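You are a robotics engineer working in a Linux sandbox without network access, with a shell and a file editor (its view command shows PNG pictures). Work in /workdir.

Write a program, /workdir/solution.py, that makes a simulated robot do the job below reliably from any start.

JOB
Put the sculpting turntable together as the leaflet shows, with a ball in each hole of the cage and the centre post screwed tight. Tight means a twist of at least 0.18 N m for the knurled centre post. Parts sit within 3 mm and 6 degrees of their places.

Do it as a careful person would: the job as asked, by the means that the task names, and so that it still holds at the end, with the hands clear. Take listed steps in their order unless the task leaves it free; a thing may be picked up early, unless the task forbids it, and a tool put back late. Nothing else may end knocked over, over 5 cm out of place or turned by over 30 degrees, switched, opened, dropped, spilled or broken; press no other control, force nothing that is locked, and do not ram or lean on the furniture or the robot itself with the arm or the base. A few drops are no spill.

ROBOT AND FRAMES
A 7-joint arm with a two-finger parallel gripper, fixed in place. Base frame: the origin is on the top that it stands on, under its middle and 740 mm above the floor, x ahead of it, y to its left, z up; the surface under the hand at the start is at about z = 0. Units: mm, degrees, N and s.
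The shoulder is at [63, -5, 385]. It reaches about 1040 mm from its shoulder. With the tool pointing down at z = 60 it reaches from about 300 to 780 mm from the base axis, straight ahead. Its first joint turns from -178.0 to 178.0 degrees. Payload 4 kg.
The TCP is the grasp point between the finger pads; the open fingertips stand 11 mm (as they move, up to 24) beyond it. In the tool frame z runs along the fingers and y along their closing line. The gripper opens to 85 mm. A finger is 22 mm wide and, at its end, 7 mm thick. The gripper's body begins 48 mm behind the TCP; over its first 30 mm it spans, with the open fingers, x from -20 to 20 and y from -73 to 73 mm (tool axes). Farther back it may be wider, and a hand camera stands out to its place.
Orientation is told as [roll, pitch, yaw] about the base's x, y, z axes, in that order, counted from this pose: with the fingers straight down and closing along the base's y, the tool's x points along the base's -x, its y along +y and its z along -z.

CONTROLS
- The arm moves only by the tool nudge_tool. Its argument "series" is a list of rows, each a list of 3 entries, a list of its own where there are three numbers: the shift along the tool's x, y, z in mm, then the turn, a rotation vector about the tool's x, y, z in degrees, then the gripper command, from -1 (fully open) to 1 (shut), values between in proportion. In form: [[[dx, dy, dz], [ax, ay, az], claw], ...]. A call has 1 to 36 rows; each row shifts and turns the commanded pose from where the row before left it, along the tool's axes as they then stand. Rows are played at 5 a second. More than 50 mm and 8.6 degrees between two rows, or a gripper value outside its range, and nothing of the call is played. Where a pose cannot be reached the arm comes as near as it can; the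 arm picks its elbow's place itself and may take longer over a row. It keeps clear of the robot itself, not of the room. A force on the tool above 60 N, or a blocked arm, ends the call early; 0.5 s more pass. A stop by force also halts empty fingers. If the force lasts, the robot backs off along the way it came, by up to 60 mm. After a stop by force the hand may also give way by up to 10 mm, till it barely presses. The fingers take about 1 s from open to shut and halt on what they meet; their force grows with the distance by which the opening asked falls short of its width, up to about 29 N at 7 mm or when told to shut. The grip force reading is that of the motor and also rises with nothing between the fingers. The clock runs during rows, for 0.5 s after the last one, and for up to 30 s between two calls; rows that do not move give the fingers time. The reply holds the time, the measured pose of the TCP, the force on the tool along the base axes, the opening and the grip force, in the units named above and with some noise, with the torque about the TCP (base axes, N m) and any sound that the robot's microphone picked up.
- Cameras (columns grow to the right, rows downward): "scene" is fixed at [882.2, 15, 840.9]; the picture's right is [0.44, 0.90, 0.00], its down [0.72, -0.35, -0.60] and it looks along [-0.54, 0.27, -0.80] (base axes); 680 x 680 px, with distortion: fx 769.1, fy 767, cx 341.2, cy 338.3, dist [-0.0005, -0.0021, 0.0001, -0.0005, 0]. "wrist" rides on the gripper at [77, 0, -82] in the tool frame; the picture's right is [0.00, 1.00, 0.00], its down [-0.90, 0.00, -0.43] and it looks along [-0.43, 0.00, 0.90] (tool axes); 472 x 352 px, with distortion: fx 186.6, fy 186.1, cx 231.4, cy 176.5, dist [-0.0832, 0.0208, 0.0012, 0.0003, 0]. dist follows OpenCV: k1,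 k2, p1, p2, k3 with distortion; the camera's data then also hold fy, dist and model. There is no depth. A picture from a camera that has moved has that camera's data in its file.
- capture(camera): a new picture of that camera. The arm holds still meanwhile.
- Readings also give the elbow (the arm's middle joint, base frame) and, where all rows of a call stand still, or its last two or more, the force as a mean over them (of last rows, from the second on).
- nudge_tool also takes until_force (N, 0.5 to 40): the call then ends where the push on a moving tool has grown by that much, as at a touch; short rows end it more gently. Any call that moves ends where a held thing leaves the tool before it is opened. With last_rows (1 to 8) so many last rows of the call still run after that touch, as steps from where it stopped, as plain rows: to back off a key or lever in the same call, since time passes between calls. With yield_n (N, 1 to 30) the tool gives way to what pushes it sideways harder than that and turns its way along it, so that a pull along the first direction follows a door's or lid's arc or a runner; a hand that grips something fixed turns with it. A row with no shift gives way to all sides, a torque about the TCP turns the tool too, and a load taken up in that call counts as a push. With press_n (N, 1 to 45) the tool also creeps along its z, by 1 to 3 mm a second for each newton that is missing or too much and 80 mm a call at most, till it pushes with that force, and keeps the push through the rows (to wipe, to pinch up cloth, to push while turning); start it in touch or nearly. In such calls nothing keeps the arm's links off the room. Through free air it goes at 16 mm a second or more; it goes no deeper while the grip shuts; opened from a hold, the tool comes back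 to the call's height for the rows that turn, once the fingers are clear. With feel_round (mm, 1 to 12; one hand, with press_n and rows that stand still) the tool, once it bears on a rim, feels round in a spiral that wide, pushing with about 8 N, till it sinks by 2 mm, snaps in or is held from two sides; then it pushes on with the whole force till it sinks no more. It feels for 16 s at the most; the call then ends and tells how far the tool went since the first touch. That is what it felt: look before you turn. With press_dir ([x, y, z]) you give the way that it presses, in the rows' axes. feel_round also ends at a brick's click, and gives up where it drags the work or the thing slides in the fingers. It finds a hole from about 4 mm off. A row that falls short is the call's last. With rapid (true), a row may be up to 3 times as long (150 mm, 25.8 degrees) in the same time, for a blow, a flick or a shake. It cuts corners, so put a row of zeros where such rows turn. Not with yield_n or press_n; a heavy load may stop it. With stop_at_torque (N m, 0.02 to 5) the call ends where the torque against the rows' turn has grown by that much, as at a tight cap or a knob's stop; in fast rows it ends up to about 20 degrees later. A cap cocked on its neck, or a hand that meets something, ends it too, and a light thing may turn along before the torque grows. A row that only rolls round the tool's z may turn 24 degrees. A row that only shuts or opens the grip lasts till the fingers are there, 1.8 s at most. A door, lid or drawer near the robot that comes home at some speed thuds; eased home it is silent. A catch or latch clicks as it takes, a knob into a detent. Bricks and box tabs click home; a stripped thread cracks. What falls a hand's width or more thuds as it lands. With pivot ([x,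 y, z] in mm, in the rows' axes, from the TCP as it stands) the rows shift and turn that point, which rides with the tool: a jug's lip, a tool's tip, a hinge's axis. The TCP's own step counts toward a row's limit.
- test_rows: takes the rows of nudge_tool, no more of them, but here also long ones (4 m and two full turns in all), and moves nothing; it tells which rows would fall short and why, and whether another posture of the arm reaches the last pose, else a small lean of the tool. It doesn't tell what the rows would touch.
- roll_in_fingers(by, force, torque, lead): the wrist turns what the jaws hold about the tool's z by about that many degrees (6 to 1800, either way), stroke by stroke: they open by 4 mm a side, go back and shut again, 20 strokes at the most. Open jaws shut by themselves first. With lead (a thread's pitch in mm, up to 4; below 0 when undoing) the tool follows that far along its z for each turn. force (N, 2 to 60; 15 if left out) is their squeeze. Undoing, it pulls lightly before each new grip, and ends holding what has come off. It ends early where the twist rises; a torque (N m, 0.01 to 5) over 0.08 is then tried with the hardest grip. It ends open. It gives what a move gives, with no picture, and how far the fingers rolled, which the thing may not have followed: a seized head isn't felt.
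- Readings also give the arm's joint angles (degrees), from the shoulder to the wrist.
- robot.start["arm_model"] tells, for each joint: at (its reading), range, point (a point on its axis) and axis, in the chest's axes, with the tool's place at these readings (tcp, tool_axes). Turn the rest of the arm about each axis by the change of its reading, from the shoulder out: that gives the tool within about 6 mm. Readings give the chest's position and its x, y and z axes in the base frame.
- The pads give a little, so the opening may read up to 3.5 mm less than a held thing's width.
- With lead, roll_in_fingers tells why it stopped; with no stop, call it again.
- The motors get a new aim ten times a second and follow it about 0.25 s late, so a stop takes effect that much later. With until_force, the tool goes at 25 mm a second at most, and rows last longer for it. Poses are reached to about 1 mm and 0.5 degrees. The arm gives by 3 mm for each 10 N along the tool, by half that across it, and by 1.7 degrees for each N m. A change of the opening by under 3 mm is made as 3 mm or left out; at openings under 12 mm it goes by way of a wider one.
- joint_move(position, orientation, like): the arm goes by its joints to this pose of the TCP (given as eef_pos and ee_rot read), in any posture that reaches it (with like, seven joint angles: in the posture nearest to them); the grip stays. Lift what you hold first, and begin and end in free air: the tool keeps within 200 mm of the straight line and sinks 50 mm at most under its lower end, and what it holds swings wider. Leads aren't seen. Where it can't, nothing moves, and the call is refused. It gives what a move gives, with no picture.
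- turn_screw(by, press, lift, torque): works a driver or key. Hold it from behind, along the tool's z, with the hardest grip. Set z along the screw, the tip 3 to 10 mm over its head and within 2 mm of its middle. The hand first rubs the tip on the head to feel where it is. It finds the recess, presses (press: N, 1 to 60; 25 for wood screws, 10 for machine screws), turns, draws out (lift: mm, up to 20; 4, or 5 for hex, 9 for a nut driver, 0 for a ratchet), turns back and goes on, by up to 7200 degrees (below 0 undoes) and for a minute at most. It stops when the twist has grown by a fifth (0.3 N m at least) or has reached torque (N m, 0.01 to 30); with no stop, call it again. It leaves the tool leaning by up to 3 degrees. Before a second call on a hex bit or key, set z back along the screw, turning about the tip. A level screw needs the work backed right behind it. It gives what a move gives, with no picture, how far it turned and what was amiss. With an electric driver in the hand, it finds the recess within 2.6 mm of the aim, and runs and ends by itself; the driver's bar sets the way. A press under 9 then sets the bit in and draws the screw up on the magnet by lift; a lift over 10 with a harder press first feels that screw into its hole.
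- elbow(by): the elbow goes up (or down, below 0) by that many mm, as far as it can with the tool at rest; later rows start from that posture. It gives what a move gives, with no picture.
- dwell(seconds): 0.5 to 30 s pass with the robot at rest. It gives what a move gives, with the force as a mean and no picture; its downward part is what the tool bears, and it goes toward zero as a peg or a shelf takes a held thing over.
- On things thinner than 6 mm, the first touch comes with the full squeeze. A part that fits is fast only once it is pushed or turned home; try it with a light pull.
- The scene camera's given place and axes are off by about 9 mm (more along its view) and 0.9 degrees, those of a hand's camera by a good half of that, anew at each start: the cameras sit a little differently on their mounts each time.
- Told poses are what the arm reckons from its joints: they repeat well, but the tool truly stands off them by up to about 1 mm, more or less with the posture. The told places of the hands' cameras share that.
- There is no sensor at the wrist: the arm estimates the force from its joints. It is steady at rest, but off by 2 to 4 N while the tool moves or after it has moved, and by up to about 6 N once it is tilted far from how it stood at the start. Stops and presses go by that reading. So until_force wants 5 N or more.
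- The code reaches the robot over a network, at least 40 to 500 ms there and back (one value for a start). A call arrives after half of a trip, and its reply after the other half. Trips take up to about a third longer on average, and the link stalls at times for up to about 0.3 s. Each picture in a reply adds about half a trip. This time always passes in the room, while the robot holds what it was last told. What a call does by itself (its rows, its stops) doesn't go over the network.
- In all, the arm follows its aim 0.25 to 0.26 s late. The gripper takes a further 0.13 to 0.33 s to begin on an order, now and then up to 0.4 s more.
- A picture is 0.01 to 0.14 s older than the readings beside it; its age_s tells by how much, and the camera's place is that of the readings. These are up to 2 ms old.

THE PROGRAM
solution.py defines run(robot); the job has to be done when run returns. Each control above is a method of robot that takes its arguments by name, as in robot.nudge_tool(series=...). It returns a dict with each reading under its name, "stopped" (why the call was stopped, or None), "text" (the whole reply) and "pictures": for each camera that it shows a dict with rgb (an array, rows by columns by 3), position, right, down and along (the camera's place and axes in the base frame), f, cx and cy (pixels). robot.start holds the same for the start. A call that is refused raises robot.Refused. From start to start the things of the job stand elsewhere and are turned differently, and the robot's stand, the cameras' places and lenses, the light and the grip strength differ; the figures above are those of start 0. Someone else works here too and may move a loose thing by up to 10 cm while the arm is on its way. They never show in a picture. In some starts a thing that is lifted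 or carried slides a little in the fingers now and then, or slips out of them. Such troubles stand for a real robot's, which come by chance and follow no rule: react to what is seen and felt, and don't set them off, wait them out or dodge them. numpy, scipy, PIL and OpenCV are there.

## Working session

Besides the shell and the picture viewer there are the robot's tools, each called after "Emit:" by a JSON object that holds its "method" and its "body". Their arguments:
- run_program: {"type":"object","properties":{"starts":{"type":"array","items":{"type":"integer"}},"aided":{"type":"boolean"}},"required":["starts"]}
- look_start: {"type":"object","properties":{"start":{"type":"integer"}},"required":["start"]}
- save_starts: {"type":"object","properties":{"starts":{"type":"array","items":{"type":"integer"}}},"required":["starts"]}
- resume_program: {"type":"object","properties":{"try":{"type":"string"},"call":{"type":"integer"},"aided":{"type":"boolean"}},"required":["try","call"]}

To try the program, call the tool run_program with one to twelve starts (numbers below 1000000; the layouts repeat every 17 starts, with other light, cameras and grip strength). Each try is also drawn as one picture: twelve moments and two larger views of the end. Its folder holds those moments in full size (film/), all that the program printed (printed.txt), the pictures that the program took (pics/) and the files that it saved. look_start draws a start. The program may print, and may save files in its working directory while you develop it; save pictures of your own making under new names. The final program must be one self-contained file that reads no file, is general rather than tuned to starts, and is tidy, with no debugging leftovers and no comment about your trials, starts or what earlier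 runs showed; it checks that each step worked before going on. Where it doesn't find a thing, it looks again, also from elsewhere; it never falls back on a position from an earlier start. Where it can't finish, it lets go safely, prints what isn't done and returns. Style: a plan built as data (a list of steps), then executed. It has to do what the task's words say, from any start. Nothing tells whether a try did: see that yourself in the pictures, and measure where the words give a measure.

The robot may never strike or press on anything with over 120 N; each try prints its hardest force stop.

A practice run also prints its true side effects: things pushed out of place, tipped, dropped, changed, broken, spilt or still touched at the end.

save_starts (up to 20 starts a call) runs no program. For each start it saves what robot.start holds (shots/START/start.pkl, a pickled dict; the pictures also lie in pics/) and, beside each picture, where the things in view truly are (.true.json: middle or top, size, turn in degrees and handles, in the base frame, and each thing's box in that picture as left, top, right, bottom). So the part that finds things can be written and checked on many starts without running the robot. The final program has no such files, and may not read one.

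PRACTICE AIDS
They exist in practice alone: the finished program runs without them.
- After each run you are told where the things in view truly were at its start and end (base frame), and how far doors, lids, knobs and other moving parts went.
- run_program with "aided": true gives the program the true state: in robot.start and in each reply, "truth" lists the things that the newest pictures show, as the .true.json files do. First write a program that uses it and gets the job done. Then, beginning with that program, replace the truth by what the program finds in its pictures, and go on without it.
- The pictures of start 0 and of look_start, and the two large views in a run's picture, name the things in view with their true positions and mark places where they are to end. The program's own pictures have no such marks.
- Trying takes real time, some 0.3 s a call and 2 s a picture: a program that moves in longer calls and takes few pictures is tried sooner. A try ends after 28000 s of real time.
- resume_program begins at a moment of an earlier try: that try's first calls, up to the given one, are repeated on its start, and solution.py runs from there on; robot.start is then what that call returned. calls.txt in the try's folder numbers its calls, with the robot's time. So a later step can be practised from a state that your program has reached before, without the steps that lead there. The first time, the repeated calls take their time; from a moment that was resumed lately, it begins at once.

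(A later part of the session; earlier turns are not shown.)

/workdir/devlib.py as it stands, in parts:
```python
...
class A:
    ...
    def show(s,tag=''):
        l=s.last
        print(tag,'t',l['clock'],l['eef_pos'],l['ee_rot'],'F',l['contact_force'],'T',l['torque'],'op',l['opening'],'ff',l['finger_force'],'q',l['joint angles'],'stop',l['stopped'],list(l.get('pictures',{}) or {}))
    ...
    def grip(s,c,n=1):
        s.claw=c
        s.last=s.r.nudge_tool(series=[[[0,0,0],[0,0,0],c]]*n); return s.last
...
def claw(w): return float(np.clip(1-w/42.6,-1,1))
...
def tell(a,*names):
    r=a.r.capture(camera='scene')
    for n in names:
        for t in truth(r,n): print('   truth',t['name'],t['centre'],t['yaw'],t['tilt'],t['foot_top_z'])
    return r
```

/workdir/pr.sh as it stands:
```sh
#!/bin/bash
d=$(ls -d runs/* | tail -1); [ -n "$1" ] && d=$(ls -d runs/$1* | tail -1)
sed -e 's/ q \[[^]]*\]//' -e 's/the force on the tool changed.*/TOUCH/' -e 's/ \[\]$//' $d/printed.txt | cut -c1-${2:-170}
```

Emit:
{"method": "resume_program", "body": {"try": "008_start0", "call": 254, "aided": true}}

```text
start 0: the program ran to its end; ended at 524 s after 33 calls; force stops 0; side effects: none; picture: runs/009_start0/film.png
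truly, at the start (base frame, mm): white ball cage middle [195.0, 273.0, 20.0], turned 0.0 degrees; steel ball middle [515.0, 218.0, 31.0], turned 0.0 degrees; steel ball middle [560.0, 218.0, 31.0], turned 0.0 degrees; steel ball middle [605.0, 218.0, 31.0], turned 0.0 degrees; steel ball middle [515.0, 268.0, 31.0], turned 0.0 degrees; steel ball middle [560.0, 268.0, 31.0], turned 0.0 degrees; steel ball middle [605.0, 268.0, 31.0], turned 0.0 degrees; aluminium turntable plate middle [569.0, 381.0, 22.0], turned -15.0 degrees; bronze bush middle [298.0, 437.0, 23.0], turned -4.0 degrees; knurled centre post middle [113.0, 447.0, 23.0], turned -20.0 degrees; blue turntable foot middle [380.0, 318.0, 48.0], turned 0.0 degrees; turntable parts board middle [380.0, 318.0, 12.0], turned 0.0 degrees; turntable leaflet middle [380.0, 585.0, 133.0], turned 0.0 degrees
truly, at the end (base frame, mm): aluminium turntable plate middle [380.0, 317.0, 53.0], turned -13.0 degrees; bronze bush middle [380.0, 318.0, 62.0], turned 66.0 degrees; knurled centre post middle [380.0, 318.0, 108.0], turned 180.0 degrees; blue turntable foot middle [380.0, 318.0, 48.0], turned 0.0 degrees; turntable parts board middle [380.0, 318.0, 12.0], turned 0.0 degrees; turntable leaflet middle [380.0, 585.0, 133.0], turned 0.0 degrees
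.0] 74.0 0 [81.0, 151.0]
roll t 394.7 [380.0, 318.1, 103.9] [-0.4, -0.2, -83.3] F [1.0, -1.0, 0.0] T [0.05, 0.17, 0.14] op 45.2 ff 0.1 q [36.3, 45.5, -12.5, 104.9, -163.2, -31.8, -143.0] stop None []
0]]
fingers rolled: 900.0
strokes: 6
dict_keys(['stopped', 'clock', 'eef_pos', 'ee_rot', 'contact_force', 'mean force', 'torque', 'opening', 'finger_force', 'joint angles', 'elbow', 'chest position', 'chest axes', 'fingers rolled', 'strokes', 'pictures'])
   truth knurled centre post [380.0, 318.0, 112.0] -106.0 0 [77.0, 147.0]
   truth bronze bush [380.0, 318.0, 62.0] 66.0 0 [51.0, 74.0]
roll t 456.6 [380.5, 318.4, 100.8] [-0.8, 0.4, -103.3] F [0.1, -0.8, 0.5] T [0.03, 0.13, 0.01] op 45.2 ff 0.0 q [38.1, 45.4, -8.9, 105.3, -169.1, -30.2, -157.2] stop None []
0]]
fingers rolled: 740.0
strokes: 5
dict_keys(['stopped', 'clock', 'eef_pos', 'ee_rot', 'contact_force', 'mean force', 'torque', 'opening', 'finger_force', 'joint angles', 'elbow', 'chest position', 'chest axes', 'fingers rolled', 'strokes', 'pictures'])
   truth knurled centre post [380.0, 318.0, 110.0] -126.0 0 [75.0, 145.0]
   truth bronze bush [380.0, 318.0, 62.0] 66.0 0 [51.0, 74.0]
roll t 510.9 [380.4, 318.7, 99.5] [0.5, -0.2, 70.8] F [-1.1, -1.7, 0.4] T [0.22, -0.1, -0.09] op 45.2 ff 0.2 q [14.4, 57.5, -49.1, 104.4, -121.6, -47.7, -22.9] stop the twist at the wrist rose to the torque asked for []
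0]]
fingers rolled: 413.0
strokes: 5
stopped: the twist at the wrist rose to the torque asked for
dict_keys(['stopped', 'clock', 'eef_pos', 'ee_rot', 'contact_force', 'mean force', 'torque', 'opening', 'finger_force', 'joint angles', 'elbow', 'chest position', 'chest axes', 'fingers rolled', 'strokes', 'pictures'])
   truth knurled centre post [380.0, 318.0, 108.0] -177.0 0 [73.0, 143.0]
   truth bronze bush [380.0, 318.0, 62.0] 66.0 0 [51.0, 74.0]
roll t 523.8 [380.4, 318.9, 99.4] [0.4, -0.2, 68.3] F [-0.5, -1.1, 1.7] T [0.2, -0.04, 0.08] op 45.2 ff 0.0 q [14.8, 57.1, -48.3, 104.5, -122.1, -47.0, -25.2] stop the twist at the wrist rose to the torque asked for []
0]]
fingers rolled: 1.0
strokes: 2
stopped: the twist at the wrist rose to the torque asked for
dict_keys(['stopped', 'clock', 'eef_pos', 'ee_rot', 'contact_force', 'mean force', 'torque', 'opening', 'finger_force', 'joint angles', 'elbow', 'chest position', 'chest axes', 'fingers rolled', 'strokes', 'pictures'])
   truth knurled centre post [380.0, 318.0, 108.0] 180.0 0 [73.0, 143.0]
   truth bronze bush [380.0, 318.0, 62.0] 66.0 0 [51.0, 73.0]
```

```bash
cd /workdir; ./pr.sh 009 420
```

```text
in t 309.3 [558.9, 242.8, 49.3] [0.0, -0.1, -154.2] F [1.5, -1.2, 2.3] T [0.12, 0.23, 0.02] op 45.6 ff 0.0 stop None
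grip t 311.2 [559.1, 243.3, 49.8] [0.0, -0.1, -154.2] F [1.8, -1.8, 2.1] T [0.28, 0.23, -0.02] op 29.6 ff 28.6 stop None
lift t 313.0 [559.6, 242.7, 130.7] [-0.1, 0.1, -153.6] F [0.7, -1.0, -0.4] T [-0.01, 0.01, -0.02] op 29.6 ff 28.3 stop None
   truth knurled centre post [559.0, 243.0, 139.0] -176.0 0 [104.0, 174.0]
over t 321.2 [379.3, 318.2, 116.2] [0.3, -0.3, -140.4] F [-0.2, -1.0, -1.1] T [0.08, -0.08, -0.08] op 29.6 ff 28.9 stop None
   truth knurled centre post [378.0, 318.0, 125.0] -163.0 0 [90.0, 160.0]
touch t 324.1 [379.9, 317.9, 107.2] [0.1, 0.1, -140.0] F [1.3, 0.0, 1.5] T [0.05, 0.07, 0.03] op 29.6 ff 28.9 stop stopped in row 7: TOUCH
   truth knurled centre post [380.0, 318.0, 116.0] -162.0 0 [81.0, 151.0]
turn t 326.6 [379.9, 317.9, 107.1] [0.0, 0.1, -163.3] F [0.3, -1.5, 1.2] T [0.17, -0.07, 0.13] op 29.6 ff 28.7 stop stopped in row 2: the torque grew by the amount asked; the commanded pose is now the measured one
turn t 329.9 [380.0, 318.0, 106.7] [0.0, 0.1, 96.7] F [0.6, -2.0, 4.6] T [0.07, 0.13, 0.06] op 29.6 ff 29.2 stop None
   truth knurled centre post [380.0, 318.0, 116.0] 74.0 0 [81.0, 151.0]
roll t 394.7 [380.0, 318.1, 103.9] [-0.4, -0.2, -83.3] F [1.0, -1.0, 0.0] T [0.05, 0.17, 0.14] op 45.2 ff 0.1 stop None
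0]]
fingers rolled: 900.0
strokes: 6
dict_keys(['stopped', 'clock', 'eef_pos', 'ee_rot', 'contact_force', 'mean force', 'torque', 'opening', 'finger_force', 'joint angles', 'elbow', 'chest position', 'chest axes', 'fingers rolled', 'strokes', 'pictures'])
   truth knurled centre post [380.0, 318.0, 112.0] -106.0 0 [77.0, 147.0]
   truth bronze bush [380.0, 318.0, 62.0] 66.0 0 [51.0, 74.0]
roll t 456.6 [380.5, 318.4, 100.8] [-0.8, 0.4, -103.3] F [0.1, -0.8, 0.5] T [0.03, 0.13, 0.01] op 45.2 ff 0.0 stop None
0]]
fingers rolled: 740.0
strokes: 5
dict_keys(['stopped', 'clock', 'eef_pos', 'ee_rot', 'contact_force', 'mean force', 'torque', 'opening', 'finger_force', 'joint angles', 'elbow', 'chest position', 'chest axes', 'fingers rolled', 'strokes', 'pictures'])
   truth knurled centre post [380.0, 318.0, 110.0] -126.0 0 [75.0, 145.0]
   truth bronze bush [380.0, 318.0, 62.0] 66.0 0 [51.0, 74.0]
roll t 510.9 [380.4, 318.7, 99.5] [0.5, -0.2, 70.8] F [-1.1, -1.7, 0.4] T [0.22, -0.1, -0.09] op 45.2 ff 0.2 stop the twist at the wrist rose to the torque asked for
0]]
fingers rolled: 413.0
strokes: 5
stopped: the twist at the wrist rose to the torque asked for
dict_keys(['stopped', 'clock', 'eef_pos', 'ee_rot', 'contact_force', 'mean force', 'torque', 'opening', 'finger_force', 'joint angles', 'elbow', 'chest position', 'chest axes', 'fingers rolled', 'strokes', 'pictures'])
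   truth knurled centre post [380.0, 318.0, 108.0] -177.0 0 [73.0, 143.0]
   truth bronze bush [380.0, 318.0, 62.0] 66.0 0 [51.0, 74.0]
roll t 523.8 [380.4, 318.9, 99.4] [0.4, -0.2, 68.3] F [-0.5, -1.1, 1.7] T [0.2, -0.04, 0.08] op 45.2 ff 0.0 stop the twist at the wrist rose to the torque asked for
0]]
fingers rolled: 1.0
strokes: 2
stopped: the twist at the wrist rose to the torque asked for
dict_keys(['stopped', 'clock', 'eef_pos', 'ee_rot', 'contact_force', 'mean force', 'torque', 'opening', 'finger_force', 'joint angles', 'elbow', 'chest position', 'chest axes', 'fingers rolled', 'strokes', 'pictures'])
   truth knurled centre post [380.0, 318.0, 108.0] 180.0 0 [73.0, 143.0]
   truth bronze bush [380.0, 318.0, 62.0] 66.0 0 [51.0, 73.0]
```

```bash
cd /workdir
grep -n roll runs/009_start0/calls.txt; cat > solution.py <<'E'
import sys,os
sys.path.insert(0,'/workdir')
from devlib import *
def run(robot):
    a=A(robot); a.last=robot.dwell(seconds=.5); a.claw=claw(46); a.show()
    a.grip(1); a.last=robot.dwell(seconds=.5); a.show('grip')
    for k in range(14):
        a.last=robot.nudge_tool(series=[[[0,0,0],[0,0,1.5 if k<6 else 4],1]]+[[[0,0,0],[0,0,0],1]]*3)
        print(a.last['ee_rot'][2],a.last['torque'],a.last['stopped'],[(k,v) for k,v in a.last.items() if 'sound' in k or 'hear' in k], a.last['text'].split('chest axes')[1][55:])
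        if k%3==2: tell(a,'post')
    a.grip(claw(46)); a.show(); tell(a,'post','bush')
E
```

```text
279:279 394.7 s roll_in_fingers
281:281 456.6 s roll_in_fingers
283:283 510.9 s roll_in_fingers
285:285 523.8 s roll_in_fingers
```

Emit:
{"method": "resume_program", "body": {"try": "009_start0", "call": 284, "aided": true}}

```text
start 0: the program ran to its end; ended at 539 s after 23 calls; force stops 0; side effects: none; picture: runs/010_start0/film.png
truly, at the start (base frame, mm): white ball cage middle [195.0, 273.0, 20.0], turned 0.0 degrees; steel ball middle [515.0, 218.0, 31.0], turned 0.0 degrees; steel ball middle [560.0, 218.0, 31.0], turned 0.0 degrees; steel ball middle [605.0, 218.0, 31.0], turned 0.0 degrees; steel ball middle [515.0, 268.0, 31.0], turned 0.0 degrees; steel ball middle [560.0, 268.0, 31.0], turned 0.0 degrees; steel ball middle [605.0, 268.0, 31.0], turned 0.0 degrees; aluminium turntable plate middle [569.0, 381.0, 22.0], turned -15.0 degrees; bronze bush middle [298.0, 437.0, 23.0], turned -4.0 degrees; knurled centre post middle [113.0, 447.0, 23.0], turned -20.0 degrees; blue turntable foot middle [380.0, 318.0, 48.0], turned 0.0 degrees; turntable parts board middle [380.0, 318.0, 12.0], turned 0.0 degrees; turntable leaflet middle [380.0, 585.0, 133.0], turned 0.0 degrees
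truly, at the end (base frame, mm): aluminium turntable plate middle [380.0, 317.0, 53.0], turned -14.0 degrees; bronze bush middle [380.0, 318.0, 62.0], turned 66.0 degrees; knurled centre post middle [380.0, 318.0, 108.0], turned 176.0 degrees; blue turntable foot middle [380.0, 318.0, 48.0], turned -1.0 degrees; turntable parts board middle [380.0, 318.0, 12.0], turned 0.0 degrees; turntable leaflet middle [380.0, 585.0, 133.0], turned 0.0 degrees
 t 512.5 [380.6, 318.5, 99.6] [0.5, -0.2, 70.8] F [-1.1, -1.7, 0.5] T [0.23, -0.1, -0.09] op 45.2 ff 0.0 q [14.4, 57.5, -49.1, 104.4, -121.6, -47.7, -22.9] stop None []
grip t 515.2 [380.6, 318.5, 99.6] [0.5, -0.2, 70.8] F [-1.2, -1.5, 0.3] T [0.12, -0.17, -0.05] op 29.6 ff 28.8 q [14.4, 57.5, -49.1, 104.4, -121.6, -47.7, -23.0] stop None []
70.2 [0.26, -0.13, 0.24] None [] 
68.5 [0.24, -0.12, 0.39] None [] 
67.2 [0.43, 0.13, 0.18] None [] 
   truth knurled centre post [380.0, 318.0, 108.0] -180.0 0 [73.0, 143.0]
65.6 [0.08, -0.22, 0.38] None [] 
64.1 [0.09, -0.18, 0.56] None [] 
62.9 [0.42, 0.01, 0.48] None [] 
   truth knurled centre post [380.0, 318.0, 108.0] 177.0 0 [73.0, 143.0]
58.9 [0.08, 0.01, 0.53] None [] 
54.8 [0.14, -0.04, 0.44] None [] 
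50.8 [-0.02, -0.05, 0.35] None [] 
   truth knurled centre post [380.0, 318.0, 108.0] 176.0 0 [73.0, 143.0]
46.7 [0.28, 0.13, 0.23] None [] 
42.5 [0.27, 0.02, 0.31] None [] 
38.0 [0.23, 0.0, 0.13] None [] 
   truth knurled centre post [380.0, 318.0, 108.0] 176.0 0 [73.0, 143.0]
34.1 [0.15, 0.03, -0.04] None [] 
30.1 [0.09, -0.02, 0.11] None [] 
 t 539.0 [381.0, 318.4, 99.4] [0.5, 0.0, 30.0] F [0.0, -0.8, 1.0] T [0.17, 0.04, 0.05] op 45.6 ff 0.1 q [19.1, 53.3, -40.1, 104.7, -129.8, -41.5, -57.6] stop None []
   truth knurled centre post [380.0, 318.0, 108.0] 176.0 0 [73.0, 143.0]
   truth bronze bush [380.0, 318.0, 62.0] 66.0 0 [51.0, 73.0]
```

```bash
cd /workdir
mkdir -p src; cat > src/1_core.py <<'E'
"""Assembles the sculpting turntable: cage, six balls, plate, bush, centre post.

Units are mm, degrees and N; places are in the robot's base frame.
"""
from dataclasses import dataclass, replace

import cv2
import numpy as np
from scipy.optimize import least_squares
from scipy.spatial.transform import Rotation

# The robot.
ARM_AXIS = np.array([60.0, 0.0])
SHOULDER = np.array([60.0, 0.0, 385.0])
WRIST_BACK = 310.0                  # from the TCP to the wrist joint
WRIST_REACH = (246.0, 722.0)        # from the shoulder to the wrist joint
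MAX_TWIST = 145.0                   # how far the hand is turned from the middle of its range
FULL_OPEN = 85.2
UP = np.array([0.0, 0.0, 1.0])


class Trouble(Exception):
    """A step did not work out; it may be tried again."""


class Lost(Trouble):
    """The part is no longer between the fingers."""


# ---------------------------------------------------------------- geometry

def wrap(angle):
    return (angle + 180.0) % 360.0 - 180.0


def unit(angle):
    """The level unit vector at this heading."""
    a = np.radians(angle)
    return np.stack([np.cos(a), np.sin(a), np.zeros_like(a)], -1)


def heading(vector):
    return float(np.degrees(np.arctan2(vector[1], vector[0])))


def at(point, z):
    return np.array([point[0], point[1], z], float)


def gap(a, b):
    """The distance of two points as seen from above."""
    return float(np.hypot(a[0] - b[0], a[1] - b[1]))


def turn(axis, angle):
    return Rotation.from_euler(axis, angle, degrees=True).as_matrix()


def bearing(point):
    return heading(point[:2] - ARM_AXIS)


def yaw_for(point, twist):
    """The yaw that the hand has over this point when it is twisted by so much."""
    return wrap(bearing(point) + twist - 180.0)


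def tip_reach(opening):
    """How far the fingertips stand beyond the TCP."""
    return -32.0 + np.sqrt(56.4 ** 2 - (opening / 2 - 6.0) ** 2)


@dataclass
class Pose:
    """A pose of the TCP: fingers down, turned by yaw, then leaned about their closing line."""
    p: np.ndarray
    yaw: float
    lean: float = 0.0

    @property
    def axes(self):
        return turn("z", self.yaw) @ np.diag([-1.0, 1.0, -1.0]) @ turn("y", self.lean)

    @property
    def twist(self):
        return wrap(180.0 + self.yaw - bearing(self.p))

    @property
    def reachable(self):
        wrist = self.p - WRIST_BACK * self.axes[:, 2]
        return (WRIST_REACH[0] <= np.linalg.norm(wrist - SHOULDER) <= WRIST_REACH[1]
                and abs(self.twist) <= MAX_TWIST)

    def shifted(self, by):
        return replace(self, p=self.p + by)

    def level(self, z):
        return replace(self, p=at(self.p, z))


# ---------------------------------------------------------------- the arm

class Arm:
    """Moves the hand by poses and keeps its newest readings."""

    def __init__(self, robot):
        self.robot = robot
        self.state = robot.start
        self.asked = FULL_OPEN          # the opening asked of the fingers
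        self.load = None                # the width of what they hold
        self.aim_p, self.aim_axes = self.p, self.axes

    @property
    def p(self):
        return np.array(self.state["eef_pos"], float)

    @property
    def axes(self):
        return turn("xyz", self.state["ee_rot"]) @ np.diag([-1.0, 1.0, -1.0])

    @property
    def opening(self):
        return self.state["opening"]

    @property
    def claw(self):
        return float(np.clip(1.0 - 2.0 * self.asked / FULL_OPEN, -1.0, 1.0))

    @property
    def pose(self):
        """The commanded pose, as near as the readings tell it."""
        x, y, z = self.aim_axes.T
        return Pose(self.aim_p.copy(), wrap(heading(y) - 90.0),
                    float(np.degrees(np.arctan2(x[2], -z[2]))))

    def take_reply(self, reply, in_free_air=False):
        """Notes a reply. In free air the readings only trim the commanded pose: they scatter."""
        self.state = reply
        share = 0.4 if in_free_air and not reply["stopped"] else 1.0
        off = Rotation.from_matrix(self.aim_axes.T @ self.axes).as_rotvec()
        self.aim_p = self.aim_p + share * (self.p - self.aim_p)
        self.aim_axes = self.aim_axes @ Rotation.from_rotvec(share * off).as_matrix()
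        DEV.reply(self)  #dev
        if self.load is not None and self.opening < 0.6 * self.load:
            self.load = None
            raise Lost("the part slipped out of the fingers")
        return reply["stopped"]

    def path(self, goal, speed):
        """Poses from here to the goal, five a second, swinging round the arm's own axis."""
        here = self.pose
        last_joint = self.state["joint angles"][6]
        ends = np.array([[gap(q.p, ARM_AXIS), bearing(q.p), q.p[2], q.twist, q.lean]
                         for q in (here, goal)])
        ends[0, 3] = last_joint + wrap(ends[0, 3] - last_joint)
        span = ends[1] - ends[0]
        length = np.linalg.norm([span[0], np.radians(span[1]) * ends[:, 0].max(), span[2]])
        angle = np.hypot(span[1] + span[3], span[4])
        count = int(np.ceil(max(5.0 * length / speed, angle / min(8.0, 3.0 + speed / 30), 1)))
        steps = np.ones(count) if count < 4 else np.r_[0.3, 0.7, np.ones(count - 2), 0.7, 0.3]
        poses = []
        for share in np.cumsum(steps) / steps.sum():
            radius, swing, z, twist, lean = ends[0] + share * span
            poses.append(Pose(at(ARM_AXIS, z) + radius * unit(swing), swing + twist - 180.0, lean))
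        return poses

    def rows(self, poses):
        p, axes, rows = self.aim_p, self.aim_axes, []
        for pose in poses:
            spin = Rotation.from_matrix(axes.T @ pose.axes).as_rotvec(degrees=True)
            rows.append([(axes.T @ (pose.p - p)).tolist(), spin.tolist(), self.claw])
            p, axes = pose.p, pose.axes
        return rows

    def play(self, poses, **options):
        """Runs through the poses; returns why the arm stopped early, or None."""
        for first in range(0, len(poses), 36):
            batch = poses[first:first + 36]
            reply = self.robot.nudge_tool(series=self.rows(batch), **options)
            self.aim_p, self.aim_axes = batch[-1].p, batch[-1].axes
            if self.take_reply(reply, gap(batch[-1].p, reply["eef_pos"]) < 3.0):
                return reply["stopped"]
        return None

    def move(self, goal, speed=220.0):
        """Goes to a pose through free air."""
        for _ in range(3):
            stopped = self.play(self.path(goal, speed))
            askew = Rotation.from_matrix(self.axes.T @ goal.axes).magnitude()
            if np.linalg.norm(self.p - goal.p) < 3.0 and askew < 0.04:
                return
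            if stopped and "force" in stopped:
                break
        raise Trouble(f"the hand did not get to {goal.p.round()}: {stopped}")

    def settle(self, goal, within=0.45):
        """Trims the hand's place over a target."""
        for _ in range(4):
            if gap(self.p, goal.p) <= within:
                return
            self.play([goal])

    def feel(self, goal, speed=12.0, force=7.0):
        """Goes toward a pose till something is touched; returns how much of the way is left."""
        left = np.inf
        while True:
            stopped = self.play(self.path(goal, speed), until_force=force)
            before, left = left, float(np.linalg.norm(goal.p - self.p))
            if not stopped or left < 1.5 or before - left < 1.0:
                return left

    def fingers(self, opening):
        self.load, self.asked = None, opening
        self.play([self.pose])
        if opening > 0 and abs(self.opening - opening) > 4.0:
            self.take_reply(self.robot.dwell(seconds=1.0), True)

    def grip(self, width, slack=3.0):
        """Shuts the fingers on something of this width."""
        self.fingers(0.0)
        if abs(self.opening - width) > slack:
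            self.take_reply(self.robot.dwell(seconds=0.5), True)
        if abs(self.opening - width) > slack:
            raise Trouble(f"the fingers closed on {self.opening} mm, not on {width} mm")
        self.load = width


# ---------------------------------------------------------------- pictures

class View:
    """A picture and its camera. mount corrects the camera's told place: a shift and a turn."""

    def __init__(self, picture, mount=np.zeros(6), hand=None):
        self.lens = picture
        self.image = cv2.GaussianBlur(picture["rgb"].astype(np.float32), (0, 0), 0.7)
        u, _, vt = np.linalg.svd(np.array([picture[k] for k in ("right", "down", "along")]).T)
        self.told = np.array(picture["position"], float), u @ vt
        self.hand = hand
        self.remount(mount)
        self.clear = np.zeros(self.image.shape[:2], np.uint8)
        self.clear[3:-3, 3:-3] = 1
        if hand:
            self.hide_hand(*hand)

    def remount(self, mount):
        origin, axes = self.told
        self.origin = origin + axes @ mount[:3]
        self.axes = axes @ Rotation.from_rotvec(mount[3:], degrees=True).as_matrix()

    def project(self, points):
        lens = self.lens
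        local = (np.asarray(points, float) - self.origin) @ self.axes
        depth = np.maximum(local[..., 2], 0.4 * np.hypot(local[..., 0], local[..., 1]) + 1e-6)
        x, y = local[..., 0] / depth, local[..., 1] / depth
        k1, k2, p1, p2, k3 = lens.get("dist", np.zeros(5))
        r2 = x * x + y * y
        bulge = 1 + r2 * (k1 + r2 * (k2 + r2 * k3))
        u = x * bulge + 2 * p1 * x * y + p2 * (r2 + 2 * x * x)
        v = y * bulge + p1 * (r2 + 2 * y * y) + 2 * p2 * x * y
        return np.stack([lens["f"] * u + lens["cx"], lens.get("fy", lens["f"]) * v + lens["cy"]], -1)

    def hide(self, points, margin=2):
        """Leaves out the part of the picture that a convex body with these corners covers."""
        hull = cv2.convexHull(np.round(self.project(points)).astype(np.int32))
        cv2.fillConvexPoly(self.clear, hull, 0)
        cv2.polylines(self.clear, [hull], True, 0, 2 * margin)

    def hide_hand(self, p, axes, opening):
        half, tip = opening / 2, tip_reach(opening)
        pad = [(11, half, tip), (11, half + 8, tip), (11, half, tip - 38), (11, half + 16, tip - 38)]
        link = [(14, half - 2, tip - 38), (14, half + 32, tip - 34), (20, 0, -58), (20, 72, -70)]
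        for outline in (pad, link):
            for side in (-1, 1):
                corners = [(front * x, side * y, z) for x, y, z in outline for front in (-1, 1)]
                self.hide(p + np.array(corners) @ axes.T)
        self.clear[290:] = 0

    def colours(self, pixels):
        pixels = pixels.astype(np.float32)
        return cv2.remap(self.image, pixels[..., 0], pixels[..., 1], cv2.INTER_CUBIC,
                         borderMode=cv2.BORDER_REPLICATE)

    def shows(self, pixels):
        column, row = np.round(pixels).astype(int).reshape(-1, 2).T
        rows, columns = self.clear.shape
        seen = self.clear[np.clip(row, 0, rows - 1), np.clip(column, 0, columns - 1)]
        return seen.reshape(pixels.shape[:-1]) > 0
E
cat > dev.py <<'E'
import pickle,numpy as np
class Dev:
    n=0; truth={}; verbose=True; log=None
    def reply(s,arm):
        l=arm.state
        if s.log is None: s.log=open('moves.txt','w')
        s.n+=1
        print(l['clock'],l['eef_pos'],l['ee_rot'],'F',l['contact_force'],'Tz',l['torque'][2],'op',l['opening'],'q',np.round(l['joint angles']).astype(int).tolist(),(l['stopped'] or '')[:70],[(k,v) for k,v in l.items() if 'sound' in k or 'hear' in k or 'micro' in k] or '',file=s.log,flush=True)
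    def note(s,*a):
        if s.log is None: s.log=open('moves.txt','w')
        print('#',*a,file=s.log,flush=True)
    k=0
    def view(s,name,reply,view,mount):
        s.k+=1
        pickle.dump(dict(pic=view.lens,hand=view.hand,mount=np.array(mount),truth=reply.get('truth')),open(f'v{s.k:03d}_{name}.pkl','wb'))
        s.note('view',s.k,name,*[f"{t['name'].split()[-1]}{t['centre']}/{t['yaw']:.0f}/{t['tilt']}" for t in reply.get('truth') or [] if name.split('_')[0] in t['name']])
DEV=Dev()
E
cat > collect.py <<'E'
def run(robot):
    arm=Arm(robot); T={}
    def upd(r):
        for t in r['truth']:
            n=t['name'].split()[-1]
            if n!='ball' or 'ball' not in T: T[n]=t
    upd(robot.start)
    def look(name,pose):
        arm.move(pose); r=robot.capture(camera='wrist'); upd(r)
        DEV.view(name,r,View(r['pictures']['wrist'],hand=(arm.p,arm.axes,arm.opening)),np.zeros(6))
    b=T['board']; f=at(b['centre'],0); X=unit(b['yaw']); Y=unit(b['yaw']+90)
    def over(c,z,tw,back=0):
        yaw=yaw_for(c,tw); return Pose(at(c,z)+back*unit(yaw),yaw)
    arm.move(arm.pose.level(310)) if abs(arm.pose.twist)<145 else None
    s=np.sign(arm.state['joint angles'][6])
    for k,tw in enumerate((120,40,-40,-120)): look(f'high{k}',over(f,300,s*tw,30))
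    for k,tw in enumerate((-120,-40,40,120)): look(f'low{k}',over(f,125,s*tw,30))
    for n,z,op in (('ball',75,34),('plate',75,62),('bush',70,64),('cage',70,54)):
        c=at(T[n]['centre'],0); arm.fingers(op)
        arm.move(over(c,130,50)); look(n,over(c,z,50)); arm.move(over(c,130,50))
    arm.fingers(85)
    for k,x in enumerate((-250,0,250)):
        c=f+x*X+Y*(40 if x<0 else 0); c=at(ARM_AXIS,0)+unit(bearing(c))*np.clip(gap(c,ARM_AXIS),300,640); look(f'out{k}',over(c,220,0,20))
    c=at(T['post']['centre'],0); arm.move(over(c,220,0))
    for k,tw in enumerate((-50,50)): look(f'post{k}',over(c,85,tw,25))
E
(echo "import sys; sys.path.insert(0,'/workdir'); from dev import DEV"; cat src/1_core.py collect.py) > solution.py
```

```text
(no output)
```

Emit:
{"method": "run_program", "body": {"starts": [1,3,4,5,6,7,10,11,12,13,16], "aided": true}}

```text
start 1: the program ran to its end; ended at 65 s after 48 calls; force stops 0; side effects: none; picture: runs/011_start1/film.png
truly, at the start (base frame, mm): white ball cage middle [245.0, 223.0, 20.0], turned 0.0 degrees; steel ball middle [565.0, 168.0, 31.0], turned 0.0 degrees; steel ball middle [610.0, 168.0, 31.0], turned 0.0 degrees; steel ball middle [655.0, 168.0, 31.0], turned 0.0 degrees; steel ball middle [565.0, 218.0, 31.0], turned 0.0 degrees; steel ball middle [610.0, 218.0, 31.0], turned 0.0 degrees; steel ball middle [655.0, 218.0, 31.0], turned 0.0 degrees; aluminium turntable plate middle [635.0, 333.0, 22.0], turned 0.0 degrees; bronze bush middle [290.0, 353.0, 23.0], turned 0.0 degrees; knurled centre post middle [172.0, 314.0, 23.0], turned -146.0 degrees; blue turntable foot middle [430.0, 268.0, 48.0], turned 0.0 degrees; turntable parts board middle [430.0, 268.0, 12.0],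 turned 0.0 degrees
truly, at the end (base frame, mm): white ball cage middle [245.0, 223.0, 20.0], turned 0.0 degrees; steel ball middle [565.0, 168.0, 31.0], turned 0.0 degrees; steel ball middle [610.0, 168.0, 31.0], turned 0.0 degrees; steel ball middle [655.0, 168.0, 31.0], turned 0.0 degrees; steel ball middle [565.0, 218.0, 31.0], turned 0.0 degrees; steel ball middle [610.0, 218.0, 31.0], turned 0.0 degrees; steel ball middle [655.0, 218.0, 31.0], turned 0.0 degrees; aluminium turntable plate middle [635.0, 333.0, 22.0], turned 0.0 degrees; bronze bush middle [290.0, 353.0, 23.0], turned 0.0 degrees; knurled centre post middle [172.0, 314.0, 23.0], turned -146.0 degrees; blue turntable foot middle [430.0, 268.0, 48.0], turned 0.0 degrees; turntable parts board middle [430.0, 268.0, 12.0], turned 0.0 degrees; turntable leaflet middle [430.0, 535.0, 133.0], turned 0.0 degrees

start 3: the program crashed; ended at 0 s after 0 calls; force stops 0; side effects: none; picture: runs/011_start3/film.png
truly, at the start (base frame, mm): white ball cage middle [245.0, 173.0, 20.0], turned 0.0 degrees; steel ball middle [565.0, 118.0, 31.0], turned 0.0 degrees; steel ball middle [610.0, 118.0, 31.0], turned 0.0 degrees; steel ball middle [655.0, 118.0, 31.0], turned 0.0 degrees; steel ball middle [565.0, 168.0, 31.0], turned 0.0 degrees; steel ball middle [610.0, 168.0, 31.0], turned 0.0 degrees; steel ball middle [655.0, 168.0, 31.0], turned 0.0 degrees; aluminium turntable plate middle [616.0, 284.0, 22.0], turned 163.0 degrees; bronze bush middle [396.0, 341.0, 23.0], turned 104.0 degrees; knurled centre post middle [129.0, 311.0, 17.0], turned 156.0 degrees
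truly, at the end (base frame, mm): white ball cage middle [245.0, 173.0, 20.0], turned 0.0 degrees; steel ball middle [565.0, 118.0, 31.0], turned 0.0 degrees; steel ball middle [610.0, 118.0, 31.0], turned 0.0 degrees; steel ball middle [655.0, 118.0, 31.0], turned 0.0 degrees; steel ball middle [565.0, 168.0, 31.0], turned 0.0 degrees; steel ball middle [610.0, 168.0, 31.0], turned 0.0 degrees; steel ball middle [655.0, 168.0, 31.0], turned 0.0 degrees; aluminium turntable plate middle [616.0, 284.0, 22.0], turned 163.0 degrees; bronze bush middle [396.0, 341.0, 23.0], turned 104.0 degrees; knurled centre post middle [129.0, 311.0, 17.0], turned 156.0 degrees
Traceback (most recent call last):
  File "solution.py", line 299, in run
    b=T['board']; f=at(b['centre'],0); X=unit(b['yaw']); Y=unit(b['yaw']+90)
      ~^^^^^^^^^
KeyError: 'board'

start 4: the program ran to its end; ended at 67 s after 49 calls; force stops 0; side effects: none; picture: runs/011_start4/film.png
truly, at the start (base frame, mm): white ball cage middle [245.0, 273.0, 20.0], turned 0.0 degrees; steel ball middle [565.0, 218.0, 31.0], turned 0.0 degrees; steel ball middle [610.0, 218.0, 31.0], turned 0.0 degrees; steel ball middle [655.0, 218.0, 31.0], turned 0.0 degrees; steel ball middle [565.0, 268.0, 31.0], turned 0.0 degrees; steel ball middle [610.0, 268.0, 31.0], turned 0.0 degrees; steel ball middle [655.0, 268.0, 31.0], turned 0.0 degrees; aluminium turntable plate middle [635.0, 383.0, 22.0], turned 0.0 degrees; bronze bush middle [219.0, 435.0, 23.0], turned 122.0 degrees; knurled centre post middle [141.0, 453.0, 21.0], turned 92.0 degrees; turntable leaflet middle [430.0, 585.0, 133.0], turned 0.0 degrees; blue turntable foot middle [430.0, 318.0, 48.0], turned 0.0 degrees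; turntable parts board middle [430.0, 318.0, 12.0], turned 0.0 degrees
truly, at the end (base frame, mm): white ball cage middle [245.0, 273.0, 20.0], turned 0.0 degrees; steel ball middle [565.0, 218.0, 31.0], turned 0.0 degrees; steel ball middle [610.0, 218.0, 31.0], turned 0.0 degrees; steel ball middle [655.0, 218.0, 31.0], turned 0.0 degrees; steel ball middle [565.0, 268.0, 31.0], turned 0.0 degrees; steel ball middle [610.0, 268.0, 31.0], turned 0.0 degrees; steel ball middle [655.0, 268.0, 31.0], turned 0.0 degrees; aluminium turntable plate middle [635.0, 383.0, 22.0], turned 0.0 degrees; bronze bush middle [219.0, 435.0, 23.0], turned 122.0 degrees; knurled centre post middle [141.0, 453.0, 21.0], turned 92.0 degrees; blue turntable foot middle [430.0, 318.0, 48.0], turned 0.0 degrees; turntable leaflet middle [430.0, 585.0, 133.0], turned 0.0 degrees; turntable parts board middle [430.0, 318.0, 12.0], turned 0.0 degrees

start 5: the program ran to its end; ended at 68 s after 49 calls; force stops 0; side effects: none; picture: runs/011_start5/film.png
truly, at the start (base frame, mm): white ball cage middle [195.0, 273.0, 20.0], turned 0.0 degrees; steel ball middle [515.0, 218.0, 31.0], turned 0.0 degrees; steel ball middle [560.0, 218.0, 31.0], turned 0.0 degrees; steel ball middle [605.0, 218.0, 31.0], turned 0.0 degrees; steel ball middle [515.0, 268.0, 31.0], turned 0.0 degrees; steel ball middle [560.0, 268.0, 31.0], turned 0.0 degrees; steel ball middle [605.0, 268.0, 31.0], turned 0.0 degrees; aluminium turntable plate middle [585.0, 383.0, 22.0], turned 0.0 degrees; bronze bush middle [185.0, 423.0, 23.0], turned 9.0 degrees; knurled centre post middle [61.0, 450.0, 17.0], turned 139.0 degrees; blue turntable foot middle [380.0, 318.0, 48.0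], turned 0.0 degrees; turntable parts board middle [380.0, 318.0, 12.0], turned 0.0 degrees; turntable leaflet middle [380.0, 585.0, 133.0], turned 0.0 degrees
truly, at the end (base frame, mm): white ball cage middle [195.0, 273.0, 20.0], turned 0.0 degrees; steel ball middle [515.0, 218.0, 31.0], turned 0.0 degrees; steel ball middle [560.0, 218.0, 31.0], turned 0.0 degrees; steel ball middle [605.0, 218.0, 31.0], turned 0.0 degrees; steel ball middle [515.0, 268.0, 31.0], turned 0.0 degrees; steel ball middle [560.0, 268.0, 31.0], turned 0.0 degrees; steel ball middle [605.0, 268.0, 31.0], turned 0.0 degrees; aluminium turntable plate middle [585.0, 383.0, 22.0], turned 0.0 degrees; bronze bush middle [271.0, 380.0, 23.0], turned 10.0 degrees; knurled centre post middle [61.0, 450.0, 17.0], turned 139.0 degrees; blue turntable foot middle [380.0, 318.0, 48.0], turned 0.0 degrees; turntable leaflet middle [380.0, 585.0, 133.0], turned 0.0 degrees; turntable parts board middle [380.0, 318.0, 12.0], turned 0.0 degrees

start 6: the program ran to its end; ended at 68 s after 49 calls; force stops 0; side effects: none; picture: runs/011_start6/film.png
truly, at the start (base frame, mm): white ball cage middle [248.0, 173.0, 20.0], turned 171.0 degrees; steel ball middle [565.0, 168.0, 31.0], turned 0.0 degrees; steel ball middle [610.0, 168.0, 31.0], turned 0.0 degrees; steel ball middle [655.0, 168.0, 31.0], turned 0.0 degrees; steel ball middle [565.0, 218.0, 31.0], turned 0.0 degrees; steel ball middle [610.0, 218.0, 31.0], turned 0.0 degrees; steel ball middle [655.0, 218.0, 31.0], turned 0.0 degrees; aluminium turntable plate middle [635.0, 333.0, 22.0], turned 0.0 degrees; bronze bush middle [304.0, 300.0, 23.0], turned -138.0 degrees; knurled centre post middle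 [86.0, 340.0, 11.0], turned 176.0 degrees; blue turntable foot middle [430.0, 268.0, 48.0], turned 0.0 degrees; turntable parts board middle [430.0, 268.0, 12.0], turned 0.0 degrees; turntable leaflet middle [430.0, 535.0, 133.0], turned 0.0 degrees
truly, at the end (base frame, mm): white ball cage middle [248.0, 173.0, 20.0], turned 171.0 degrees; steel ball middle [565.0, 168.0, 31.0], turned 0.0 degrees; steel ball middle [610.0, 168.0, 31.0], turned 0.0 degrees; steel ball middle [655.0, 168.0, 31.0], turned 0.0 degrees; steel ball middle [565.0, 218.0, 31.0], turned 0.0 degrees; steel ball middle [610.0, 218.0, 31.0], turned 0.0 degrees; steel ball middle [655.0, 218.0, 31.0], turned 0.0 degrees; aluminium turntable plate middle [635.0, 333.0, 22.0], turned 0.0 degrees; bronze bush middle [304.0, 300.0, 23.0], turned -138.0 degrees; knurled centre post middle [86.0, 340.0, 11.0], turned 176.0 degrees; blue turntable foot middle [430.0, 268.0, 48.0], turned 0.0 degrees; turntable parts board middle [430.0, 268.0, 12.0], turned 0.0 degrees; turntable leaflet middle [430.0, 535.0, 133.0], turned 0.0 degrees

start 7: the program ran to its end; ended at 82 s after 49 calls; force stops 0; side effects: none; picture: runs/011_start7/film.png
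truly, at the start (base frame, mm): white ball cage middle [129.0, -242.0, 20.0], turned -98.0 degrees; steel ball middle [168.0, -565.0, 31.0], turned -90.0 degrees; steel ball middle [168.0, -610.0, 31.0], turned -90.0 degrees; steel ball middle [168.0, -655.0, 31.0], turned -90.0 degrees; steel ball middle [218.0, -565.0, 31.0], turned -90.0 degrees; steel ball middle [218.0, -610.0, 31.0], turned -90.0 degrees; steel ball middle [218.0, -655.0, 31.0], turned -90.0 degrees; aluminium turntable plate middle [333.0, -635.0, 22.0], turned -90.0 degrees; bronze bush middle [375.0, -266.0, 23.0], turned -139.0 degrees; knurled centre post middle [377.0, -125.0, 17.0], turned 82.0 degrees; turntable leaflet middle [535.0, -430.0, 133.0], turned -90.0 degrees; blue turntable foot middle [268.0, -430.0, 48.0], turned -90.0 degrees; turntable parts board middle [268.0, -430.0, 12.0], turned -90.0 degrees
truly, at the end (base frame, mm): white ball cage middle [129.0, -242.0, 20.0], turned -98.0 degrees; steel ball middle [168.0, -565.0, 31.0], turned -90.0 degrees; steel ball middle [168.0, -610.0, 31.0], turned -90.0 degrees; steel ball middle [168.0, -655.0, 31.0], turned -90.0 degrees; steel ball middle [218.0, -565.0, 31.0], turned -90.0 degrees; steel ball middle [218.0, -610.0, 31.0], turned -90.0 degrees; steel ball middle [218.0, -655.0, 31.0], turned -90.0 degrees; aluminium turntable plate middle [333.0, -635.0, 22.0], turned -90.0 degrees; bronze bush middle [375.0, -266.0, 23.0], turned -139.0 degrees; knurled centre post middle [377.0, -125.0, 17.0], turned 82.0 degrees; blue turntable foot middle [268.0, -430.0, 48.0], turned -90.0 degrees; turntable parts board middle [268.0, -430.0, 12.0], turned -90.0 degrees; turntable leaflet middle [535.0, -430.0, 133.0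], turned -90.0 degrees

start 10: the program ran to its end; ended at 67 s after 48 calls; force stops 0; side effects: none; picture: runs/011_start10/film.png
truly, at the start (base frame, mm): white ball cage middle [245.0, 223.0, 20.0], turned 0.0 degrees; steel ball middle [565.0, 168.0, 31.0], turned 0.0 degrees; steel ball middle [610.0, 168.0, 31.0], turned 0.0 degrees; steel ball middle [655.0, 168.0, 31.0], turned 0.0 degrees; steel ball middle [565.0, 218.0, 31.0], turned 0.0 degrees; steel ball middle [610.0, 218.0, 31.0], turned 0.0 degrees; steel ball middle [655.0, 218.0, 31.0], turned 0.0 degrees; aluminium turntable plate middle [635.0, 333.0, 22.0], turned 0.0 degrees; bronze bush middle [496.0, 387.0, 23.0], turned -146.0 degrees; knurled centre post middle [133.0, 365.0, 23.0], turned -86.0 degrees; blue turntable foot middle [430.0, 268.0, 48.0], turned 0.0 degrees; turntable parts board middle [430.0, 268.0, 12.0], turned 0.0 degrees
truly, at the end (base frame, mm): white ball cage middle [245.0, 223.0, 20.0], turned 0.0 degrees; steel ball middle [565.0, 168.0, 31.0], turned 0.0 degrees; steel ball middle [610.0, 168.0, 31.0], turned 0.0 degrees; steel ball middle [655.0, 168.0, 31.0], turned 0.0 degrees; steel ball middle [565.0, 218.0, 31.0], turned 0.0 degrees; steel ball middle [610.0, 218.0, 31.0], turned 0.0 degrees; steel ball middle [655.0, 218.0, 31.0], turned 0.0 degrees; aluminium turntable plate middle [635.0, 333.0, 22.0], turned 0.0 degrees; bronze bush middle [496.0, 387.0, 23.0], turned -146.0 degrees; knurled centre post middle [133.0, 365.0, 23.0], turned -86.0 degrees; blue turntable foot middle [430.0, 268.0, 48.0], turned 0.0 degrees; turntable parts board middle [430.0, 268.0, 12.0], turned 0.0 degrees; turntable leaflet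 middle [430.0, 535.0, 133.0], turned 0.0 degrees

start 11: the program ran to its end; ended at 69 s after 48 calls; force stops 0; side effects: none; picture: runs/011_start11/film.png
truly, at the start (base frame, mm): white ball cage middle [245.0, 273.0, 20.0], turned 0.0 degrees; steel ball middle [565.0, 218.0, 31.0], turned 0.0 degrees; steel ball middle [610.0, 218.0, 31.0], turned 0.0 degrees; steel ball middle [655.0, 218.0, 31.0], turned 0.0 degrees; steel ball middle [565.0, 268.0, 31.0], turned 0.0 degrees; steel ball middle [610.0, 268.0, 31.0], turned 0.0 degrees; steel ball middle [655.0, 268.0, 31.0], turned 0.0 degrees; aluminium turntable plate middle [635.0, 383.0, 22.0], turned 0.0 degrees; bronze bush middle [234.0, 423.0, 23.0], turned 67.0 degrees; knurled centre post middle [100.0, 400.0, 11.0], turned 178.0 degrees; blue turntable foot middle [430.0, 318.0, 48.0], turned 0.0 degrees; turntable parts board middle [430.0, 318.0, 12.0], turned 0.0 degrees
truly, at the end (base frame, mm): white ball cage middle [245.0, 273.0, 20.0], turned 0.0 degrees; steel ball middle [565.0, 218.0, 31.0], turned 0.0 degrees; steel ball middle [610.0, 218.0, 31.0], turned 0.0 degrees; steel ball middle [655.0, 218.0, 31.0], turned 0.0 degrees; steel ball middle [565.0, 268.0, 31.0], turned 0.0 degrees; steel ball middle [610.0, 268.0, 31.0], turned 0.0 degrees; steel ball middle [655.0, 268.0, 31.0], turned 0.0 degrees; aluminium turntable plate middle [635.0, 383.0, 22.0], turned 0.0 degrees; bronze bush middle [234.0, 423.0, 23.0], turned 67.0 degrees; knurled centre post middle [100.0, 400.0, 11.0], turned 178.0 degrees; blue turntable foot middle [430.0, 318.0, 48.0], turned 0.0 degrees; turntable parts board middle [430.0, 318.0, 12.0], turned 0.0 degrees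; turntable leaflet middle [430.0, 585.0, 133.0], turned 0.0 degrees

start 12: the program ran to its end; ended at 68 s after 49 calls; force stops 0; side effects: none; picture: runs/011_start12/film.png
truly, at the start (base frame, mm): white ball cage middle [195.0, 273.0, 20.0], turned 0.0 degrees; steel ball middle [515.0, 218.0, 31.0], turned 0.0 degrees; steel ball middle [560.0, 218.0, 31.0], turned 0.0 degrees; steel ball middle [605.0, 218.0, 31.0], turned 0.0 degrees; steel ball middle [515.0, 268.0, 31.0], turned 0.0 degrees; steel ball middle [560.0, 268.0, 31.0], turned 0.0 degrees; steel ball middle [605.0, 268.0, 31.0], turned 0.0 degrees; aluminium turntable plate middle [585.0, 383.0, 22.0], turned 0.0 degrees; bronze bush middle [261.0, 408.0, 23.0], turned -80.0 degrees; knurled centre post middle [68.0, 439.0, 17.0], turned -157.0 degrees; turntable leaflet middle [441.0, 583.0, 133.0], turned 1.0 degrees; blue turntable foot middle [380.0, 318.0, 48.0], turned 0.0 degrees; turntable parts board middle [380.0, 318.0, 12.0], turned 0.0 degrees
truly, at the end (base frame, mm): white ball cage middle [195.0, 273.0, 20.0], turned 0.0 degrees; steel ball middle [515.0, 218.0, 31.0], turned 0.0 degrees; steel ball middle [560.0, 218.0, 31.0], turned 0.0 degrees; steel ball middle [605.0, 218.0, 31.0], turned 0.0 degrees; steel ball middle [515.0, 268.0, 31.0], turned 0.0 degrees; steel ball middle [560.0, 268.0, 31.0], turned 0.0 degrees; steel ball middle [605.0, 268.0, 31.0], turned 0.0 degrees; aluminium turntable plate middle [585.0, 383.0, 22.0], turned 0.0 degrees; bronze bush middle [261.0, 408.0, 23.0], turned -80.0 degrees; knurled centre post middle [68.0, 439.0, 17.0], turned -157.0 degrees; blue turntable foot middle [380.0, 318.0, 48.0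], turned 0.0 degrees; turntable parts board middle [380.0, 318.0, 12.0], turned 0.0 degrees; turntable leaflet middle [441.0, 583.0, 133.0], turned 1.0 degrees

start 13: the program ran to its end; ended at 92 s after 48 calls; force stops 0; side effects: none; picture: runs/011_start13/film.png
truly, at the start (base frame, mm): white ball cage middle [245.0, 223.0, 20.0], turned 0.0 degrees; steel ball middle [565.0, 168.0, 31.0], turned 0.0 degrees; steel ball middle [610.0, 168.0, 31.0], turned 0.0 degrees; steel ball middle [655.0, 168.0, 31.0], turned 0.0 degrees; steel ball middle [565.0, 218.0, 31.0], turned 0.0 degrees; steel ball middle [610.0, 218.0, 31.0], turned 0.0 degrees; steel ball middle [655.0, 218.0, 31.0], turned 0.0 degrees; aluminium turntable plate middle [635.0, 333.0, 22.0], turned 0.0 degrees; bronze bush middle [449.0, 387.0, 23.0], turned -146.0 degrees; knurled centre post middle [189.0, 410.0, 20.0], turned 86.0 degrees; blue turntable foot middle [430.0, 268.0, 48.0], turned 0.0 degrees; turntable parts board middle [430.0, 268.0, 12.0], turned 0.0 degrees
truly, at the end (base frame, mm): white ball cage middle [245.0, 223.0, 20.0], turned 0.0 degrees; steel ball middle [565.0, 168.0, 31.0], turned 0.0 degrees; steel ball middle [610.0, 168.0, 31.0], turned 0.0 degrees; steel ball middle [655.0, 168.0, 31.0], turned 0.0 degrees; steel ball middle [565.0, 218.0, 31.0], turned 0.0 degrees; steel ball middle [610.0, 218.0, 31.0], turned 0.0 degrees; steel ball middle [655.0, 218.0, 31.0], turned 0.0 degrees; aluminium turntable plate middle [635.0, 333.0, 22.0], turned 0.0 degrees; bronze bush middle [449.0, 387.0, 23.0], turned -146.0 degrees; knurled centre post middle [189.0, 410.0, 20.0], turned 86.0 degrees; blue turntable foot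 middle [430.0, 268.0, 48.0], turned 0.0 degrees; turntable leaflet middle [430.0, 535.0, 133.0], turned 0.0 degrees; turntable parts board middle [430.0, 268.0, 12.0], turned 0.0 degrees

start 16: the program ran to its end; ended at 67 s after 49 calls; force stops 0; side effects: none; picture: runs/011_start16/film.png
truly, at the start (base frame, mm): white ball cage middle [195.0, 273.0, 20.0], turned 0.0 degrees; steel ball middle [515.0, 218.0, 31.0], turned 0.0 degrees; steel ball middle [560.0, 218.0, 31.0], turned 0.0 degrees; steel ball middle [605.0, 218.0, 31.0], turned 0.0 degrees; steel ball middle [515.0, 268.0, 31.0], turned 0.0 degrees; steel ball middle [560.0, 268.0, 31.0], turned 0.0 degrees; steel ball middle [605.0, 268.0, 31.0], turned 0.0 degrees; aluminium turntable plate middle [536.0, 376.0, 22.0], turned -2.0 degrees; bronze bush middle [180.0, 427.0, 23.0], turned -179.0 degrees; knurled centre post middle [81.0, 423.0, 18.0], turned -154.0 degrees; blue turntable foot middle [380.0, 318.0, 48.0], turned 0.0 degrees; turntable parts board middle [380.0, 318.0, 12.0], turned 0.0 degrees; turntable leaflet middle [380.0, 585.0, 133.0], turned 0.0 degrees
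truly, at the end (base frame, mm): white ball cage middle [195.0, 273.0, 20.0], turned 0.0 degrees; steel ball middle [515.0, 218.0, 31.0], turned 0.0 degrees; steel ball middle [560.0, 218.0, 31.0], turned 0.0 degrees; steel ball middle [605.0, 218.0, 31.0], turned 0.0 degrees; steel ball middle [515.0, 268.0, 31.0], turned 0.0 degrees; steel ball middle [560.0, 268.0, 31.0], turned 0.0 degrees; steel ball middle [605.0, 268.0, 31.0], turned 0.0 degrees; aluminium turntable plate middle [536.0, 376.0, 22.0], turned -2.0 degrees; bronze bush middle [180.0, 427.0, 23.0], turned -179.0 degrees; knurled centre post middle [81.0, 423.0, 18.0], turned -154.0 degrees; blue turntable foot middle [380.0, 318.0, 48.0], turned 0.0 degrees; turntable parts board middle [380.0, 318.0, 12.0], turned 0.0 degrees; turntable leaflet middle [380.0, 585.0, 133.0], turned 0.0 degrees
```

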